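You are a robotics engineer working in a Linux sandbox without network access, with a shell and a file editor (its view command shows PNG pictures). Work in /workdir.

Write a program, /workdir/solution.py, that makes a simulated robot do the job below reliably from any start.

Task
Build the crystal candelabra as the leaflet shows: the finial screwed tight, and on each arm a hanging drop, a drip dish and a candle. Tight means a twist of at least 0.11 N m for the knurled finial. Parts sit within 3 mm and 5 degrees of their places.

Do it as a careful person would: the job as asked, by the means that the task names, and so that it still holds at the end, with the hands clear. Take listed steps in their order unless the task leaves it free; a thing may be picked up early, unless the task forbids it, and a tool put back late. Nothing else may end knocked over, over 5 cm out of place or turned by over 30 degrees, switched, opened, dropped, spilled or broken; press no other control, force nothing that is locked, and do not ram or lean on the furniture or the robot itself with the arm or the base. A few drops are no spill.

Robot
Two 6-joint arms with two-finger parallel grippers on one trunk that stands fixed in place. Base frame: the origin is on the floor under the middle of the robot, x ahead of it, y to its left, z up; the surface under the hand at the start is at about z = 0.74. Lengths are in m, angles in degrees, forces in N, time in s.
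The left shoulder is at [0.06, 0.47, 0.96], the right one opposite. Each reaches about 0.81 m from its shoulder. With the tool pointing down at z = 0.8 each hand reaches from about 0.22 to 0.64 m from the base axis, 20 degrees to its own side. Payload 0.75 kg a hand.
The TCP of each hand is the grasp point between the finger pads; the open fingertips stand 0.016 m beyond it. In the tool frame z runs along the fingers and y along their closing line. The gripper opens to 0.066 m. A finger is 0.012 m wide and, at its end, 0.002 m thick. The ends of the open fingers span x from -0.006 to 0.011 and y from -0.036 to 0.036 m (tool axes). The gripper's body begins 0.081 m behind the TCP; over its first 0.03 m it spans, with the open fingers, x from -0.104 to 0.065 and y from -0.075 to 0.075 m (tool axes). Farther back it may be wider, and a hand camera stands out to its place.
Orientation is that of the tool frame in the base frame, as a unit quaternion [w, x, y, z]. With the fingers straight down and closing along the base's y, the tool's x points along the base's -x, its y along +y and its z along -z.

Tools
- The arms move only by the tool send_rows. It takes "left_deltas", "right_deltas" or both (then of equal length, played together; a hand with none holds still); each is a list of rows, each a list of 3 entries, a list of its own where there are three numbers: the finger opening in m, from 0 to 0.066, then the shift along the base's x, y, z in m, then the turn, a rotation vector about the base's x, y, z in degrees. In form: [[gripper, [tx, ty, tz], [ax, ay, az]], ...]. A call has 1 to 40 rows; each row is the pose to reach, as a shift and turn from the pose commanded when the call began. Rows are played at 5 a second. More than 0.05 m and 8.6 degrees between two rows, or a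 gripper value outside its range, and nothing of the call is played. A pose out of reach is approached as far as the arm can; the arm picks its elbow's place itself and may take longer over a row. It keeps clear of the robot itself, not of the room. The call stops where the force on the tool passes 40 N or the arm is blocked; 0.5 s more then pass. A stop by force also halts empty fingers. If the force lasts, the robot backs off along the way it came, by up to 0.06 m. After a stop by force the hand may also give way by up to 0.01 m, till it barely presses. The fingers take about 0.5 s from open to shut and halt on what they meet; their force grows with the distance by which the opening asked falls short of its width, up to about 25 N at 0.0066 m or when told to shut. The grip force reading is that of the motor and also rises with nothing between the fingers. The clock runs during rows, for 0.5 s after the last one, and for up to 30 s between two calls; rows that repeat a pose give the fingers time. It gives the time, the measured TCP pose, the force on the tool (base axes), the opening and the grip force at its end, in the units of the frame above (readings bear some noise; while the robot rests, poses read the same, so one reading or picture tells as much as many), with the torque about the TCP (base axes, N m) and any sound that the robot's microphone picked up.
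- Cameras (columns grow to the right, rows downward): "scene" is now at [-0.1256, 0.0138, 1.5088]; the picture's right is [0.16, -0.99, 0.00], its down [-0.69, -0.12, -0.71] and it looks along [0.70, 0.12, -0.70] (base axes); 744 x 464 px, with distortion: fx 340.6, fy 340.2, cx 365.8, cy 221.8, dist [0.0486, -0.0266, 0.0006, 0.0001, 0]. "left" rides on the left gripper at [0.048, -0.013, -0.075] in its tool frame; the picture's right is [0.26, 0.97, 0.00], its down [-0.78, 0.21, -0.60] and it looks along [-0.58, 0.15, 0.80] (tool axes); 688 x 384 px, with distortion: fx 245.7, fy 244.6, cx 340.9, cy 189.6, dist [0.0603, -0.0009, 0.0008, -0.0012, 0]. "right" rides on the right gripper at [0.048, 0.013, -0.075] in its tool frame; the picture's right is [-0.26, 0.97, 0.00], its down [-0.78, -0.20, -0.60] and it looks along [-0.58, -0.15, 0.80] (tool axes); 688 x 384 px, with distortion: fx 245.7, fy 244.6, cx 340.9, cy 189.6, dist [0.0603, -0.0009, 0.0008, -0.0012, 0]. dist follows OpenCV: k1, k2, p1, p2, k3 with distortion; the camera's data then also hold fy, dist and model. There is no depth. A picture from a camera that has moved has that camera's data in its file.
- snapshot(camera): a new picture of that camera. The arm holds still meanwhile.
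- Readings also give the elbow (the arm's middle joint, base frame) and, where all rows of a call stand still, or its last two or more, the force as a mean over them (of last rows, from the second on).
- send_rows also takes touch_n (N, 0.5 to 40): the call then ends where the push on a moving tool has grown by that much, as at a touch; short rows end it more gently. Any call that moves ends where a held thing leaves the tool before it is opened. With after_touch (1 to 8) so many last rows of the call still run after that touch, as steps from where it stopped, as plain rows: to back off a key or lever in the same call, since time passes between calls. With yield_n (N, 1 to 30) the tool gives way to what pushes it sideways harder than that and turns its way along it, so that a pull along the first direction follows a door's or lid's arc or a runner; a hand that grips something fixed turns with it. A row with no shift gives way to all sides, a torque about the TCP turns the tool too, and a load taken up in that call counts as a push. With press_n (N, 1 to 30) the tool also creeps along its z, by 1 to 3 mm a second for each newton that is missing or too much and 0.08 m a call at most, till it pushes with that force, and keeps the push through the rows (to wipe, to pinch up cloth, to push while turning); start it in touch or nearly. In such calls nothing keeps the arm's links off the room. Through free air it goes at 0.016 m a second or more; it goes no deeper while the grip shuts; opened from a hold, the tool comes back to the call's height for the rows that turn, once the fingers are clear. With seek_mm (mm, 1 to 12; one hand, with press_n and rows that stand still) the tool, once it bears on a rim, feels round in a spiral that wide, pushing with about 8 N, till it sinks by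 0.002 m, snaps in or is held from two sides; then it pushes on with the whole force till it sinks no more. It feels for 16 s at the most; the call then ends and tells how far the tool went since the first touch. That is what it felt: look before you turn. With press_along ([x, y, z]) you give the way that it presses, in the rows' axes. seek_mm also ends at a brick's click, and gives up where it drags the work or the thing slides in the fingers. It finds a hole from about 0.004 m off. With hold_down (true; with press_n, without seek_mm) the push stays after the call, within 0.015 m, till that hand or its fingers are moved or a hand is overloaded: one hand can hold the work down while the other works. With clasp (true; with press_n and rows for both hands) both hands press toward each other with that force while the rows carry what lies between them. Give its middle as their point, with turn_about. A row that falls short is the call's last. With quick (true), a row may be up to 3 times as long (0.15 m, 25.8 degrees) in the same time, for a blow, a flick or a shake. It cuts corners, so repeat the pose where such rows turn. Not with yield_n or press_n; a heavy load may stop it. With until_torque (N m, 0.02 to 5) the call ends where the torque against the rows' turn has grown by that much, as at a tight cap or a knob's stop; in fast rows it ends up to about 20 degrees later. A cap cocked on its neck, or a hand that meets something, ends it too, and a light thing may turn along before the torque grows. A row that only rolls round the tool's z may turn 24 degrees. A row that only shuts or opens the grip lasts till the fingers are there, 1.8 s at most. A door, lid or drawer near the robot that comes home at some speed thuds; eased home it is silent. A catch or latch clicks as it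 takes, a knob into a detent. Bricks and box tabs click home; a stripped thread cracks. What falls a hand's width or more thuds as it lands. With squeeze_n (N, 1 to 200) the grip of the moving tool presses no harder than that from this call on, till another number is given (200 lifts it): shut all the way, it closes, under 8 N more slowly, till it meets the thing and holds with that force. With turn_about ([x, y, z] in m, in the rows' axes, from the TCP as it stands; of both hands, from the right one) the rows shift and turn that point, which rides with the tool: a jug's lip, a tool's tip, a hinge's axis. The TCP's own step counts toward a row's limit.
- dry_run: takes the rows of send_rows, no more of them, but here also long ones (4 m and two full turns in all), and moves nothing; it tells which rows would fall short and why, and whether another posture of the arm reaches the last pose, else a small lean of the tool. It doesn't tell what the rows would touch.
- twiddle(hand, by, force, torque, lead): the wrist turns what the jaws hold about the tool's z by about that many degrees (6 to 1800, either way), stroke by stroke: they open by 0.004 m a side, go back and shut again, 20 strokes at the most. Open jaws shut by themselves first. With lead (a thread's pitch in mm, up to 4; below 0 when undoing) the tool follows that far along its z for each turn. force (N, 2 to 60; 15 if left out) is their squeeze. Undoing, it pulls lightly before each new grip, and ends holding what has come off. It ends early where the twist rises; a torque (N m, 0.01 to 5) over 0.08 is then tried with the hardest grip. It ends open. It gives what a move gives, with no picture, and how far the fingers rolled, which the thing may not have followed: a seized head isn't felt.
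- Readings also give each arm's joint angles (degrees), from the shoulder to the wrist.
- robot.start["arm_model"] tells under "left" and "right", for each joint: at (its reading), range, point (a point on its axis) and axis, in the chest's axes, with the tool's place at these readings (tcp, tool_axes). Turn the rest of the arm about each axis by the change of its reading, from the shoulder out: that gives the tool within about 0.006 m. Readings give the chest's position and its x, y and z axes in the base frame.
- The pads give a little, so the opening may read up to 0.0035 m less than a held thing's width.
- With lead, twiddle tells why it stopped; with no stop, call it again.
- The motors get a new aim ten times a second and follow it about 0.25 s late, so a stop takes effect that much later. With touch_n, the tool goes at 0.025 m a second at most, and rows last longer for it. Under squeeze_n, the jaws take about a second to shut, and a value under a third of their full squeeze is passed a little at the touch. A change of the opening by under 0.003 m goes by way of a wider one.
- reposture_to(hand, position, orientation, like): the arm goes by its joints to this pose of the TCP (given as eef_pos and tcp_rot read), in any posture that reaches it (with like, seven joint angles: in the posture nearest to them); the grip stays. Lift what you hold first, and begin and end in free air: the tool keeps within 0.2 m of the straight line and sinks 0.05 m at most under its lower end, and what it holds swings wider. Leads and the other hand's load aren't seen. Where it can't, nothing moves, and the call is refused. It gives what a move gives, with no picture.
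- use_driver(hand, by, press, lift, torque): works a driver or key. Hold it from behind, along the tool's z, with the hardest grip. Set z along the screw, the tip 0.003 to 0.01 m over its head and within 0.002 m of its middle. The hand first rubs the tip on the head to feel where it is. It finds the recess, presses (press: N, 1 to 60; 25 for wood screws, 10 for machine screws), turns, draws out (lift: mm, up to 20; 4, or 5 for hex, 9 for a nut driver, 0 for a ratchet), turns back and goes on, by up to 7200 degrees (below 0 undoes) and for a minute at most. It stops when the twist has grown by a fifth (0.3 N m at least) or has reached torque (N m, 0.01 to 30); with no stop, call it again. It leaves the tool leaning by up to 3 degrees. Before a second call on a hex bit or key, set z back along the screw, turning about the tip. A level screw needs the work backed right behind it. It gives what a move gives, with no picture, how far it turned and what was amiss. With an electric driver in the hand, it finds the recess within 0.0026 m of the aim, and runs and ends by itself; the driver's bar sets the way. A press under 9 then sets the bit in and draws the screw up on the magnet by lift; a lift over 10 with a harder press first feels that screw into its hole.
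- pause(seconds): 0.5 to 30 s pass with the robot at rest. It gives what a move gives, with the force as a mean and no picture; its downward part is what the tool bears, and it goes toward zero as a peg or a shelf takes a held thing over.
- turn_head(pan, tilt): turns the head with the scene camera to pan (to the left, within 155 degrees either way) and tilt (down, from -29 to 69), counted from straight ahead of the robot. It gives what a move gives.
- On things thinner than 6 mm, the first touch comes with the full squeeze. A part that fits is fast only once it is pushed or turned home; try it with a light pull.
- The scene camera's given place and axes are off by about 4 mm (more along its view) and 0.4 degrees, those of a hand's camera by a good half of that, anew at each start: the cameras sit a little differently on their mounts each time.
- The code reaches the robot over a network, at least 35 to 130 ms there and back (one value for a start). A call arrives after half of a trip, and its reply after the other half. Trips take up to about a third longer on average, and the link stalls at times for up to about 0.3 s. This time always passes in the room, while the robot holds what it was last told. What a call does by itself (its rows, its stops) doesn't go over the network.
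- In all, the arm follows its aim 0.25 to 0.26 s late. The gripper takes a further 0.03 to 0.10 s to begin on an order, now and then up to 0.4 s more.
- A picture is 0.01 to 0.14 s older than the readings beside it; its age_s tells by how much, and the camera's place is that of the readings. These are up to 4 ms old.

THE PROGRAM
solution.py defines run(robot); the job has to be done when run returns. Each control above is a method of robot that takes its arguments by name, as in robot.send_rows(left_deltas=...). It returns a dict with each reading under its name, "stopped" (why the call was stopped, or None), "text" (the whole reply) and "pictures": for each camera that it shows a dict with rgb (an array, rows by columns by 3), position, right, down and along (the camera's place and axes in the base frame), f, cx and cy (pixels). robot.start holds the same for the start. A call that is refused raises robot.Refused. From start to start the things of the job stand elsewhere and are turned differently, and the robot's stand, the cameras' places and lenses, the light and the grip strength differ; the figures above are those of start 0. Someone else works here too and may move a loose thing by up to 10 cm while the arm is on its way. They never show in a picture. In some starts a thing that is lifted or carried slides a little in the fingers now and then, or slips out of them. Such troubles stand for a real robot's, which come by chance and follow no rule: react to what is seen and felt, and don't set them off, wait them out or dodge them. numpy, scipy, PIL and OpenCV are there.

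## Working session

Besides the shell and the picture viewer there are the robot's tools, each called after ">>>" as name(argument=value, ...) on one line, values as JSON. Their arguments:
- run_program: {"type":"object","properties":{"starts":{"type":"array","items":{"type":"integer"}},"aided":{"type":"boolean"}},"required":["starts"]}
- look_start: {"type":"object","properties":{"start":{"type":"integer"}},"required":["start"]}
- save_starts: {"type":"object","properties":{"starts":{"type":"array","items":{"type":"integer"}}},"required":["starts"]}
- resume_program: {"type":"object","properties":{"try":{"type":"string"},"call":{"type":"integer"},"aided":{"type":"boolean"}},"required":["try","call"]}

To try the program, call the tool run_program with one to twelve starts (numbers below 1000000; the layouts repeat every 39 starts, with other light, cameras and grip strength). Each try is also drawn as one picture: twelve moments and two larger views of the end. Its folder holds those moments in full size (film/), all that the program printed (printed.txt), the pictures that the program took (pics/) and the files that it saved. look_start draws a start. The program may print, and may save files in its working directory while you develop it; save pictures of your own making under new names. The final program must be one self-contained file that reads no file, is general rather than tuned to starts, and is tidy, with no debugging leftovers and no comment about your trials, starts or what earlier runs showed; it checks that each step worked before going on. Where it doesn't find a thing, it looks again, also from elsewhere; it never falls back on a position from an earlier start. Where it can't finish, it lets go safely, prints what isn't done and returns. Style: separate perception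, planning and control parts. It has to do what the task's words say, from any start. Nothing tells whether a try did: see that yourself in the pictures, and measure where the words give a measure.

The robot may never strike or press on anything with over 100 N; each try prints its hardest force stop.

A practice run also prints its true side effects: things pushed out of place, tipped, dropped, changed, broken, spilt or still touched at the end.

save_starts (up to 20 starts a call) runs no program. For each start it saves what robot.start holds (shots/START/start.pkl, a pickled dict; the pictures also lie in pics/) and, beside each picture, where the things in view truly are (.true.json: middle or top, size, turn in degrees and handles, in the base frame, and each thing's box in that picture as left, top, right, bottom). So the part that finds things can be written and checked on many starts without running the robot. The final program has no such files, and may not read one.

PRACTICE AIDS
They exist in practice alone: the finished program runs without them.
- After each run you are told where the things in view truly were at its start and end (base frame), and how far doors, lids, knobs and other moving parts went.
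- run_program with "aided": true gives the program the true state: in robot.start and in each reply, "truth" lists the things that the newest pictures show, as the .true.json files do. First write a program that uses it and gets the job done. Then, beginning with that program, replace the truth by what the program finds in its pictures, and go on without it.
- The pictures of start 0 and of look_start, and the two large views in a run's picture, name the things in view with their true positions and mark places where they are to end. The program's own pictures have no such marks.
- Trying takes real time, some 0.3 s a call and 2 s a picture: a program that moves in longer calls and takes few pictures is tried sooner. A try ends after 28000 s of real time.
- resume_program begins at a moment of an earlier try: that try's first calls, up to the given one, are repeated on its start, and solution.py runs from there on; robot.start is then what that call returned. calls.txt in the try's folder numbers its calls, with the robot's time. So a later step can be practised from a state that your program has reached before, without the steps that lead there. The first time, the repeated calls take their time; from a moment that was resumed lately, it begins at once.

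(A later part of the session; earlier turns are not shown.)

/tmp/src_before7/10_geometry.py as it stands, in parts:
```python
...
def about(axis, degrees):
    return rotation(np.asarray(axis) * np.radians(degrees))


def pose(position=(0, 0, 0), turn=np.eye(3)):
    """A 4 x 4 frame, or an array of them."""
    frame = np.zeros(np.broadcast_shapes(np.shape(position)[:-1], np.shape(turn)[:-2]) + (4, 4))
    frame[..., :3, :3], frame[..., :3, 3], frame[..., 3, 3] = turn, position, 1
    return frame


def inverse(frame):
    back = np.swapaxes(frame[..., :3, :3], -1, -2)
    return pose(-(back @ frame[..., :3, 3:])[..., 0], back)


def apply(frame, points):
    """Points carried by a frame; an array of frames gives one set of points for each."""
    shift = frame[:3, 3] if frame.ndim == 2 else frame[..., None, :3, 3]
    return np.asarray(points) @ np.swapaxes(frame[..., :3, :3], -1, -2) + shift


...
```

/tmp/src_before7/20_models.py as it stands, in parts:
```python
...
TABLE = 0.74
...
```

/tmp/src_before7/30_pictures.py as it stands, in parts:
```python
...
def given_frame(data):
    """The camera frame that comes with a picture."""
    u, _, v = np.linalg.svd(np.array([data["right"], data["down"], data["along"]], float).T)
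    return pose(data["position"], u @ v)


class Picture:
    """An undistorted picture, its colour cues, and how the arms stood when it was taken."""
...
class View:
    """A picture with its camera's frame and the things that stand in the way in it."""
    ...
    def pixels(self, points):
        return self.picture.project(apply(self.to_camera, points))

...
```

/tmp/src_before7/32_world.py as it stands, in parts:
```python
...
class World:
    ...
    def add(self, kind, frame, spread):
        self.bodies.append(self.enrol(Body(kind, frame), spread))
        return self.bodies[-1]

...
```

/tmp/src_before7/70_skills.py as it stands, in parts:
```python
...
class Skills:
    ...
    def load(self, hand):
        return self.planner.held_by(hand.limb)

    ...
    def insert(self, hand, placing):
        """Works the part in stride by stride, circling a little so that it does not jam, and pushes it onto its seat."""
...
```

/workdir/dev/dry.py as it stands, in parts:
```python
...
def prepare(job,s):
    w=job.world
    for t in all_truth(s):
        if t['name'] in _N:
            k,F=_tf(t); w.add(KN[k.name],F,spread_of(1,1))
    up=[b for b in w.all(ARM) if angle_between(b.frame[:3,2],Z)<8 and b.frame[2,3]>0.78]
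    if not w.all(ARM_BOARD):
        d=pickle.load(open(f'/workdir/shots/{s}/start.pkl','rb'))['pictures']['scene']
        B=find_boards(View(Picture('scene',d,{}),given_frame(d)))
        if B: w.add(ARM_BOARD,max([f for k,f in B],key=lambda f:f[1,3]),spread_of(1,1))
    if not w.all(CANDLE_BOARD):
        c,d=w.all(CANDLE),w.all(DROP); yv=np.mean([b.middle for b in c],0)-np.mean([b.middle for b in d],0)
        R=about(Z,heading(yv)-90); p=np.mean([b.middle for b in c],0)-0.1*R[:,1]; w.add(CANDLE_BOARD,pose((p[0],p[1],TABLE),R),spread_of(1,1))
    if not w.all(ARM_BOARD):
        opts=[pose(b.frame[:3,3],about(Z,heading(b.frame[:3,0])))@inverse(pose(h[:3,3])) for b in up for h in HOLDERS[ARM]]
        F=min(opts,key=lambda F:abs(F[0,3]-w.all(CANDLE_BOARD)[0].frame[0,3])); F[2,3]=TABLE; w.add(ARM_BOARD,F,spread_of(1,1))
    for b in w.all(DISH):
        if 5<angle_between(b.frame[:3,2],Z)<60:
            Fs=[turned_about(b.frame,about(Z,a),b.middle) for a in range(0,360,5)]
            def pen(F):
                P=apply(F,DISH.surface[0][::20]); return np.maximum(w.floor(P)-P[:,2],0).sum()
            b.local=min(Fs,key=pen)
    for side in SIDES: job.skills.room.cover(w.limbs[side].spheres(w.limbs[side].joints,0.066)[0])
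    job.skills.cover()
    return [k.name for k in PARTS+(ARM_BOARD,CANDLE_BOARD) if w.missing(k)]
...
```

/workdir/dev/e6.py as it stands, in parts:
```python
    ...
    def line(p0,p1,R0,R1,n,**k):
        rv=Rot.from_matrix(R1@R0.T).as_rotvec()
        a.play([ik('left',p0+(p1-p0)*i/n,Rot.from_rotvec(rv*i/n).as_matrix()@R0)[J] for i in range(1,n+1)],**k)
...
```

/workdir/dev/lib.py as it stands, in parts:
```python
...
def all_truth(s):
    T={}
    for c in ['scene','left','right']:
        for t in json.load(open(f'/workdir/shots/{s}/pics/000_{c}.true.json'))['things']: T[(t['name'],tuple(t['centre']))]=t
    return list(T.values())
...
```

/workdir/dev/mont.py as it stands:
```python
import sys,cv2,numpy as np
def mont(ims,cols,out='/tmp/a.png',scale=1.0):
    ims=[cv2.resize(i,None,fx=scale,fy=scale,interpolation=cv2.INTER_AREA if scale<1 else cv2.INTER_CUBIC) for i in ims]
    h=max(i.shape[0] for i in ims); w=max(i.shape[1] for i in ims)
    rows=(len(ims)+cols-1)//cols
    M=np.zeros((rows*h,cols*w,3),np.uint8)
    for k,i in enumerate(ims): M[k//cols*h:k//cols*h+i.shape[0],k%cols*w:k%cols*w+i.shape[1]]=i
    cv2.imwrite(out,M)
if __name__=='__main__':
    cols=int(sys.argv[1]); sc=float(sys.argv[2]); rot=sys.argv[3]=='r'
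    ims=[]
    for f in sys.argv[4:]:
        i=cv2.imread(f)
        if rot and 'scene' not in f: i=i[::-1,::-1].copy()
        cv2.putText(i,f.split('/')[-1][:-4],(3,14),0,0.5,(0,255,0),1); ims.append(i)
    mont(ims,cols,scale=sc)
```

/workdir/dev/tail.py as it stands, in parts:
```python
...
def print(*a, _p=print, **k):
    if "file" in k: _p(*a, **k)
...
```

```bash
cd /workdir; python - <<'E'
import cv2,glob,numpy as np
ims=[]
for s in [2,6,9,12,14,16,17,18,19,20,26,35]:
    f=glob.glob(f'shots/{s}/pics/*scene.png')[0]; im=cv2.imread(f)[40:400,60:700]; im=cv2.resize(im,None,fx=.8,fy=.8,interpolation=cv2.INTER_AREA); cv2.putText(im,str(s),(5,25),0,.8,(0,0,255),2); ims.append(im)
cv2.imwrite('/tmp/a.png',np.vstack([np.hstack(ims[i:i+3]) for i in range(0,12,3)]))
E
```

```text
(no output)
```

View /tmp/a.png

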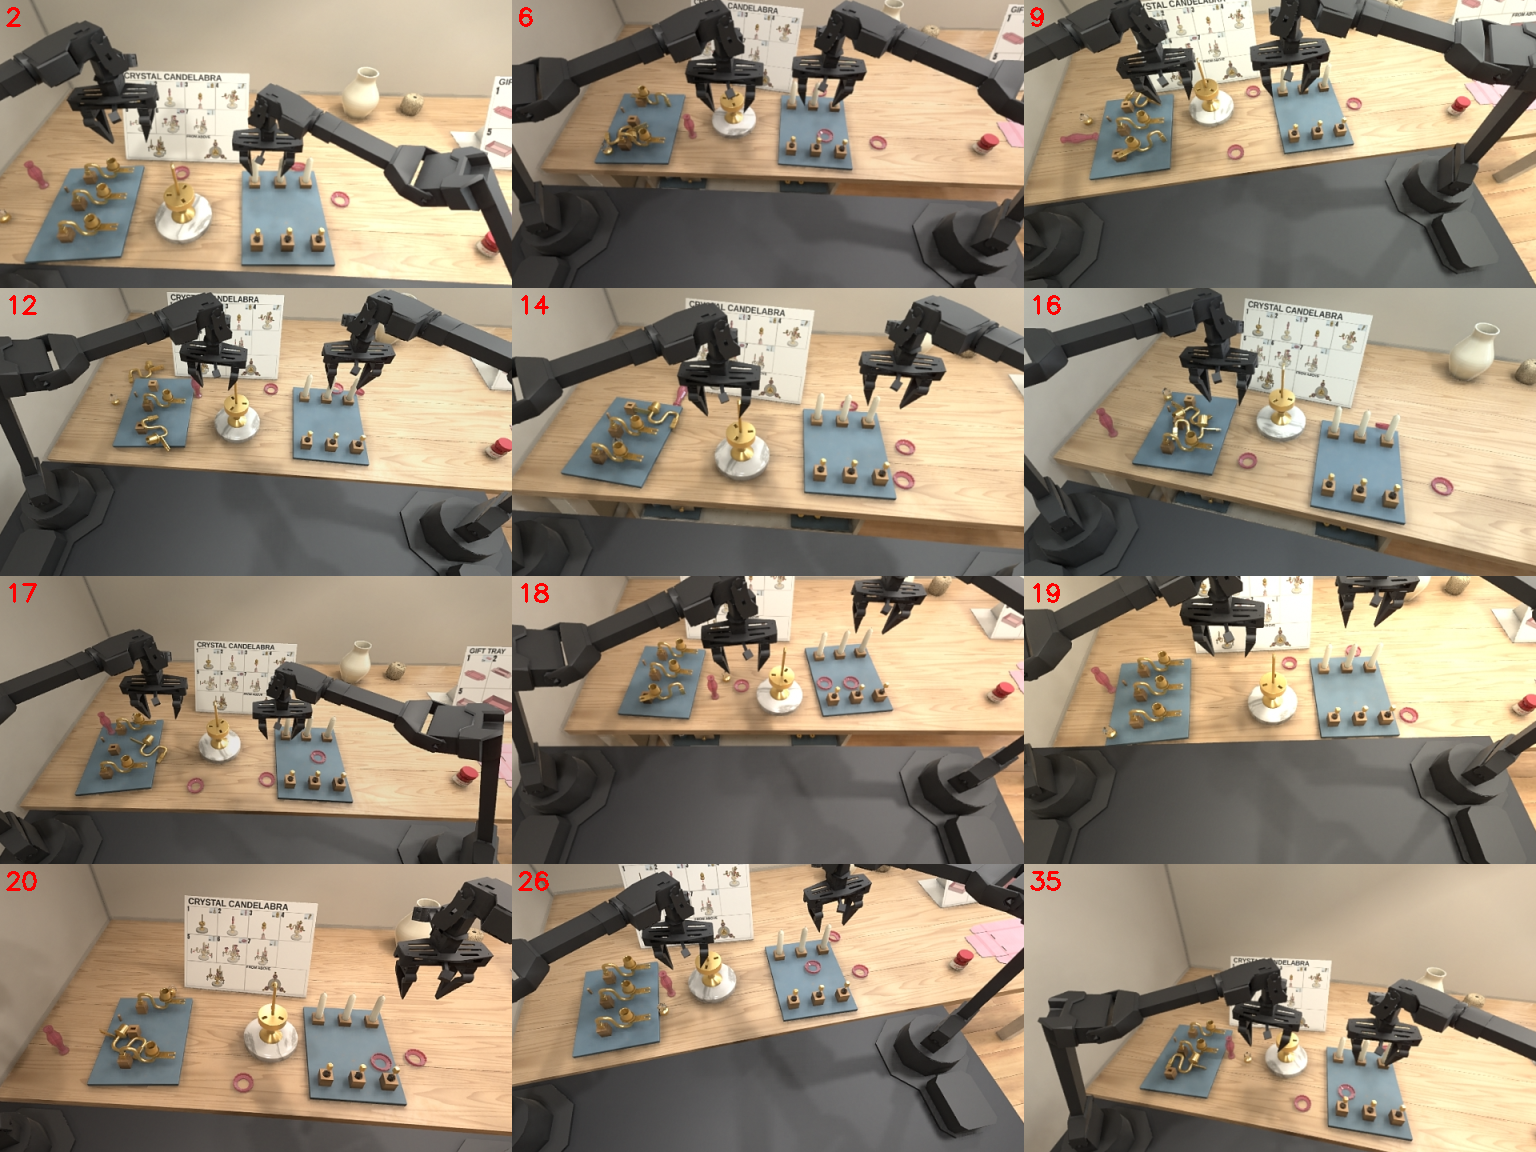

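```bash
cd /workdir; python - <<'E'
import json,glob,numpy as np
names=set()
for s in range(39):
    for f in glob.glob(f'shots/{s}/pics/*.true.json'):
        d=json.load(open(f)); 
        T=d if isinstance(d,list) else d.get('things',d)
        for t in T: names.add(t['name'])
print(names)
d=json.load(open('shots/19/pics/000_scene.true.json')); print(str(d)[:900])
E
cat dev/lib.py | head -50; grep -n "def \|^class " src/30_pictures.py
```

```text
{'pink glass column', 'candelabra stand', 'arm board', 'knurled finial', 'cream candle', 'scroll arm', 'crystal drop', 'candle board', 'chutney', 'pink drip dish'}
{'time_s': 0.0, 'things': [{'name': 'candelabra stand', 'centre': [0.356, -0.03, 0.857], 'size': [0.16, 0.16, 0.235], 'yaw': 17.0, 'tilt': 0, 'foot_top_z': [0.74, 0.975], 'box': [340, 136, 401, 227]}, {'name': 'scroll arm', 'centre': [0.289, 0.318, 0.804], 'size': [0.145, 0.038, 0.081], 'yaw': -85.0, 'tilt': 3, 'foot_top_z': [0.76, 0.849], 'box': [191, 198, 257, 223]}, {'name': 'crystal drop', 'centre': [0.275, -0.214, 0.794], 'size': [0.019, 0.019, 0.08], 'yaw': -90.0, 'tilt': 1, 'foot_top_z': [0.754, 0.834], 'box': [444, 204, 456, 219]}, {'name': 'pink drip dish', 'centre': [0.527, -0.098, 0.747], 'size': [0.056, 0.056, 0.014], 'yaw': -81.0, 'tilt': 0, 'foot_top_z': [0.74, 0.754], 'box': [382, 141, 401, 158]}, {'name': 'cream candle', 'centre': [0.485, -0.212, 0.815], 'size': [0.021, 0.021, 0.122], 'yaw': -90.0, 'tilt': 0, 'foot_top_z': [0.754, 0.876], 'box': [431, 123, 446, 157]}, {'n
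import glob,sys,pickle,json,time
sys.path.insert(0,'/workdir/dev')
for _f in sorted(glob.glob('/workdir/src/[0-9]*.py')): exec(compile(open(_f).read(),_f,'exec'))
from mont import mont
NAMES={'scroll arm':ARM,'candelabra stand':STAND,'pink glass column':COLUMN,'knurled finial':FINIAL,'pink drip dish':DISH,'cream candle':CANDLE,'crystal drop':DROP,'arm board':ARM_BOARD,'candle board':CANDLE_BOARD}
def all_truth(s):
    T={}
    for c in ['scene','left','right']:
        for t in json.load(open(f'/workdir/shots/{s}/pics/000_{c}.true.json'))['things']: T[(t['name'],tuple(t['centre']))]=t
    return list(T.values())
def truth_frame(t):
    k=NAMES[t['name']]; R=about(Z,t['yaw']-(30 if k is STAND else 0))
    R=R@(about(Y,t['tilt']) if k is ARM and t['tilt']<8 else about(X,t['tilt']))
    mid={CANDLE:[0,0,0.061],ARM_BOARD:[0,0,.024],CANDLE_BOARD:[0,0,.024]}.get(k,k.mesh.middle)
    return k,pose(np.array(t['centre'])-R@mid,R)
def load_calls(d):
    out=[]; f=open(f'/workdir/runs/{d}/calls.pkl','rb')
    while True:
        try: out.append(pickle.load(f))
        except (EOFError,pickle.UnpicklingError): break
    files=sorted([p for p in glob.glob(f'/workdir/runs/{d}/pics/*.png') if '/000_' not in p],key=lambda p:int(p.split('/')[-1].split('_')[0]))
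    snaps=[c for c in out if c[0]=='snapshot']
    for (n,k,o),p in zip(snaps,files[len(files)-len(snaps):] if len(files)>len(snaps)+1 else files):
        assert k['camera'] in p,(p,k); o['pictures'][k['camera']]['file']=p
    return out
def call_picture(d,i,c,data):
    if 'rgb' not in data:
        data=dict(data); data['rgb']=cv2.imread(data['file'])[...,::-1].copy()
    return data
np.set_printoptions(precision=2,suppress=True,linewidth=200)
10:def ramp(values, low, high):
14:def sample(image, places):
19:def given_frame(data):
25:class Picture:
28:    def __init__(self, camera, data, postures):
42:    def colour_cues(self):
58:    def warmth(self):
63:    def likely(self, material):
70:    def project(self, points):
73:    def shows(self, pixels):
78:    def slope_map(self, material):
93:class Outline:
101:    def __len__(self):
104:    def __getitem__(self, which):
108:class View:
111:    def __init__(self, picture, frame, solids=(), balls=np.zeros((0, 4))):
116:    def pixels(self, points):
119:    def on_level(self, pixels, height):
124:    def from_above(self, image, height):
130:    def may_show(self, mesh, place):
135:    def facets(self, mesh, place):
143:    def hidden(self, pixels, depths, own, key):
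161:    def outline(self, mesh, place, key=None, most=260):
190:    def flow(self, points, pivot):
197:    def edges_near(self, line, reach):
218:    def likeness(self, line, pixels):
228:def best_sample(score, mean, root, rounds=6, count=500):
240:class Fit:
252:def fit_model(kind, guess, spread, views, key=None):
264:        def score(steps):
```

```bash
cd /workdir; grep -n "PLAN_\|^CELL" src/30_pictures.py | head; sed -n 119,129p src/30_pictures.py; cat > dev/top.py <<'E'
import sys; sys.path.insert(0,'/workdir/dev')
from lib import *
ims=[]
for s in [int(a) for a in sys.argv[1:]]:
    d=pickle.load(open(f'/workdir/shots/{s}/start.pkl','rb'))['pictures']['scene']
    v=View(Picture('scene',d,{}),given_frame(d))
    xs=np.arange(1.0,0.15,-0.003); ys=np.arange(0.65,-0.65,-0.003)
    G=np.stack(np.broadcast_arrays(xs[:,None],ys[None],TABLE),-1)
    px=v.pixels(G).astype(np.float32)
    im=cv2.remap(d['rgb'][...,::-1].copy(),px[...,0],px[...,1],cv2.INTER_LINEAR)
    for x in np.arange(0.2,1.0,0.1): cv2.line(im,(0,int((1-x)/.003)),(12,int((1-x)/.003)),(0,0,255)); cv2.putText(im,f'{x:.1f}',(12,int((1-x)/.003)+4),0,.35,(0,0,255))
    for t in all_truth(s):
        c=(int((.65-t['centre'][1])/.003),int((1-t['centre'][0])/.003))
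        cv2.circle(im,c,2,(0,255,0),-1)
    cv2.putText(im,str(s),(380,25),0,.8,(0,0,255),2); ims.append(im)
mont(ims,3)
E
python dev/top.py 2 12 14 19 20 26 16 9 35
```

```text
7:CELL, PLAN_CORNER, PLAN_SHAPE = 0.003, np.array([0.12, -0.75]), (240, 540)  # the floor plan covers the arms' reach
126:        plane = self.to_camera[:3] @ np.c_[[CELL, 0, 0, 0], [0, CELL, 0, 0], [*PLAN_CORNER, height, 1]]
128:        return cv2.warpPerspective(image, matrix, PLAN_SHAPE[::-1], flags=cv2.WARP_INVERSE_MAP | cv2.INTER_LINEAR)
    def on_level(self, pixels, height):
        """Where the rays through pixels meet a level plane."""
        rays = np.insert((pixels - self.picture.centre) / self.picture.focal, 2, 1, axis=-1) @ self.frame[:3, :3].T
        return self.frame[:3, 3] + rays * (height - self.frame[2, 3]) / np.minimum(rays[..., 2:], -1e-3)

    def from_above(self, image, height):
        """An image of this view, laid onto the cells of the floor plan at a height."""
        plane = self.to_camera[:3] @ np.c_[[CELL, 0, 0, 0], [0, CELL, 0, 0], [*PLAN_CORNER, height, 1]]
        matrix = (np.r_[np.c_[np.diag(self.picture.focal), self.picture.centre], [Z]] @ plane)[:, [1, 0, 2]]
        return cv2.warpPerspective(image, matrix, PLAN_SHAPE[::-1], flags=cv2.WARP_INVERSE_MAP | cv2.INTER_LINEAR)
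```

View /tmp/a.png

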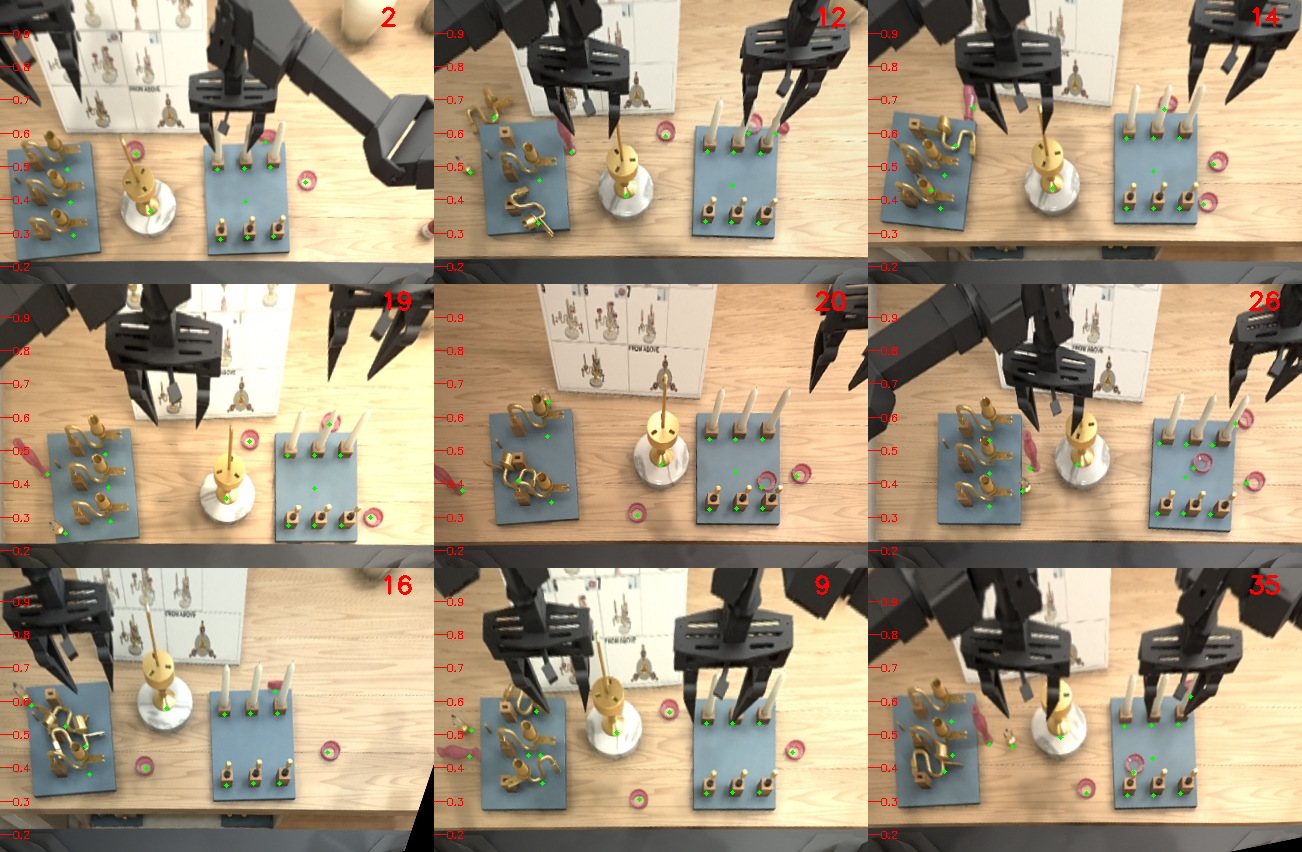

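```bash
cd /workdir; sed -n 25,92p src/30_pictures.py; python - <<'E'
import cv2
a=cv2.imread('/workdir/shots/20/pics/000_scene.png')[50:250,260:500]
cv2.imwrite('/tmp/a.png',cv2.resize(a,None,fx=4,fy=4,interpolation=cv2.INTER_CUBIC))
E
```

```text
class Picture:
    """An undistorted picture, its colour cues, and how the arms stood when it was taken."""

    def __init__(self, camera, data, postures):
        self.camera, self.postures = camera, postures
        self.focal, self.centre = np.array([data["f"], data["fy"]]), np.array([data["cx"], data["cy"]])
        self.size = np.array(data["rgb"].shape[1::-1])
        matrix = np.array([[data["f"], 0, data["cx"]], [0, data["fy"], data["cy"]], [0, 0, 1]])
        source = cv2.initUndistortRectifyMap(matrix, np.array(data["dist"], float), None, matrix,
                                             tuple(self.size.tolist()), cv2.CV_32FC2)[0]
        self.rgb = cv2.remap(np.ascontiguousarray(data["rgb"]), source, None, cv2.INTER_CUBIC,
                             borderMode=cv2.BORDER_REPLICATE)
        self.valid = ((source > 3) & (source < self.size - 4)).all(-1)
        self.lab = cv2.cvtColor(self.rgb.astype(np.float32) / 255, cv2.COLOR_RGB2Lab) * np.float32([0.6, 1, 1])
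        self.cues = self.colour_cues()
        self.slopes = {}

    def colour_cues(self):
        """For some materials, how much each pixel looks like it, from 0 to 1."""
        smooth = cv2.GaussianBlur(self.rgb.astype(np.float32), (0, 0), 0.6)
        red, green, blue = np.moveaxis(np.log(smooth + 6), -1, 0)
        yellow = 2 * green - red - blue
        plain = self.valid & (np.abs(yellow - 0.07) < 0.12) & (smooth[..., 0] > 110) & (smooth[..., 0] < 250)
        yellow -= np.median(yellow[plain]) if plain.mean() > 0.02 else 0.07
        lit, clipped = ramp(smooth.max(-1), 45, 75), ramp(smooth[..., 0], 246, 254)
        brass = ramp(yellow - 0.07 * clipped, 0.07, 0.2) * lit
        streak = ramp(cv2.morphologyEx(smooth[..., 1], cv2.MORPH_TOPHAT, np.ones((11, 11))), 15, 45) * ramp(red - blue, 0.03, 0.1)
        shine = np.maximum(streak, ramp(smooth[..., 1], 236, 250)) * (0.4 + 0.5 * cv2.dilate(brass, np.ones((9, 9))))
        return {BRASS: np.maximum(brass, shine),
                PINK: ramp(-yellow, 0.1, 0.25) * lit,
                SHADE: ramp(-smooth.max(-1), -130, -70)}

    @cached_property
    def warmth(self):
        """The log of red over blue: high on wood, low on wax and below zero on the boards."""
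        smooth = cv2.GaussianBlur(self.rgb.astype(np.float32), (0, 0), 1.0)
        return np.log((smooth[..., 0] + 20) / (smooth[..., 2] + 20))

    def likely(self, material):
        """A cue to search by; wax is told from the wood around it."""
        if material != CREAM:
            return self.cues[material]
        wood = np.percentile(self.warmth[self.valid & (self.lab[..., 0] > 30)], 70)
        return ramp(wood - self.warmth, 0.06, 0.14) * ramp(self.warmth, -0.05, 0.03) * ramp(self.lab[..., 0], 30, 38)

    def project(self, points):
        return points[..., :2] / np.maximum(points[..., 2:], 1e-3) * self.focal + self.centre

    def shows(self, pixels):
        inside = ((pixels > 0) & (pixels < self.size - 1)).all(-1)
        column, row = np.moveaxis(np.where(inside[..., None], pixels + 0.5, 0).astype(int), -1, 0)
        return inside & self.valid[row, column]

    def slope_map(self, material):
        """Per pixel: the direction of any edge as a double angle, and the slope of the material's cue."""
        if material not in self.slopes:
            slope = lambda image, *way: cv2.Sobel(cv2.GaussianBlur(image, (0, 0), 1.0), -1, *way) / 8
            if material is None:
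                gx, gy = slope(self.lab, 1, 0), slope(self.lab, 0, 1)
                xx, xy, yy = (gx * gx).sum(-1), (gx * gy).sum(-1), (gy * gy).sum(-1)
                layers = np.dstack([xx - yy, 2 * xy]) / (xx + yy + 2)[..., None]
            else:
                layers = 5 * np.dstack([slope(self.cues[material], 1, 0), slope(self.cues[material], 0, 1)])
            self.slopes[material] = cv2.GaussianBlur(layers * self.valid[..., None], (0, 0), 1.3)
        return self.slopes[material]


@dataclass
```

View /tmp/a.png

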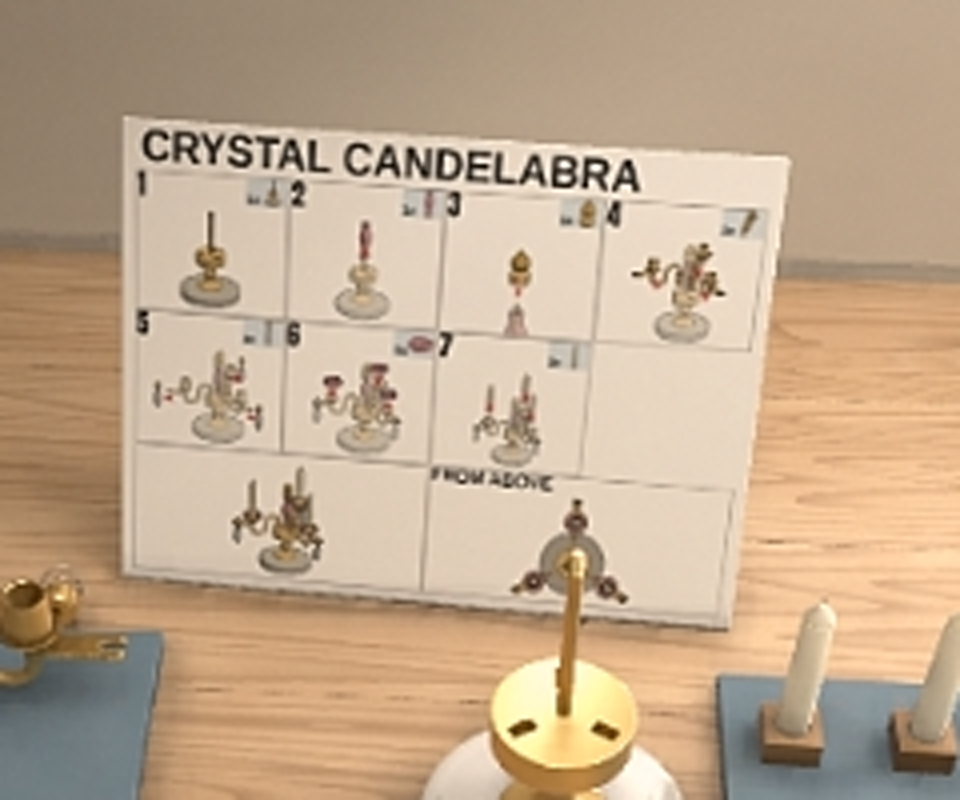

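```bash
cd /workdir; cat > /tmp/l.py <<'E'
import sys; sys.path.insert(0,'/workdir/dev')
from lib import *
from scipy.optimize import least_squares
d=pickle.load(open('/workdir/shots/20/start.pkl','rb'))['pictures']['scene']
px=np.array([[123,574],[729,626],[790,158],[124,116]])/4+[260-.375,50-.375]
K=np.array([[d['f'],0,d['cx']],[0,d['fy'],d['cy']],[0,0,1]])
n=cv2.undistortPoints(px[:,None].astype(float),K,np.array(d['dist'],float))[:,0]
C=inverse(given_frame(d))
def f(p):
    F=pose((p[0],p[1],TABLE+0.003),about(Z,p[2])@about(Y,p[3]))
    P=apply(C@F,np.array([[0,p[4]/2,0],[0,-p[4]/2,0],[0,-p[4]/2,p[5]],[0,p[4]/2,p[5]]]))
    return ((P[:,:2]/P[:,2:]-n)*340).ravel()
r=least_squares(f,[.66,.05,0,20,.44,.3]); print(r.x.round(3).tolist(),r.fun)
E
python /tmp/l.py
```

```text
[0.668, 0.065, -3.146, 29.504, 0.424, 0.303] [ 0.05 -0.11  0.1   0.13 -0.1  -0.06 -0.04  0.04]
```

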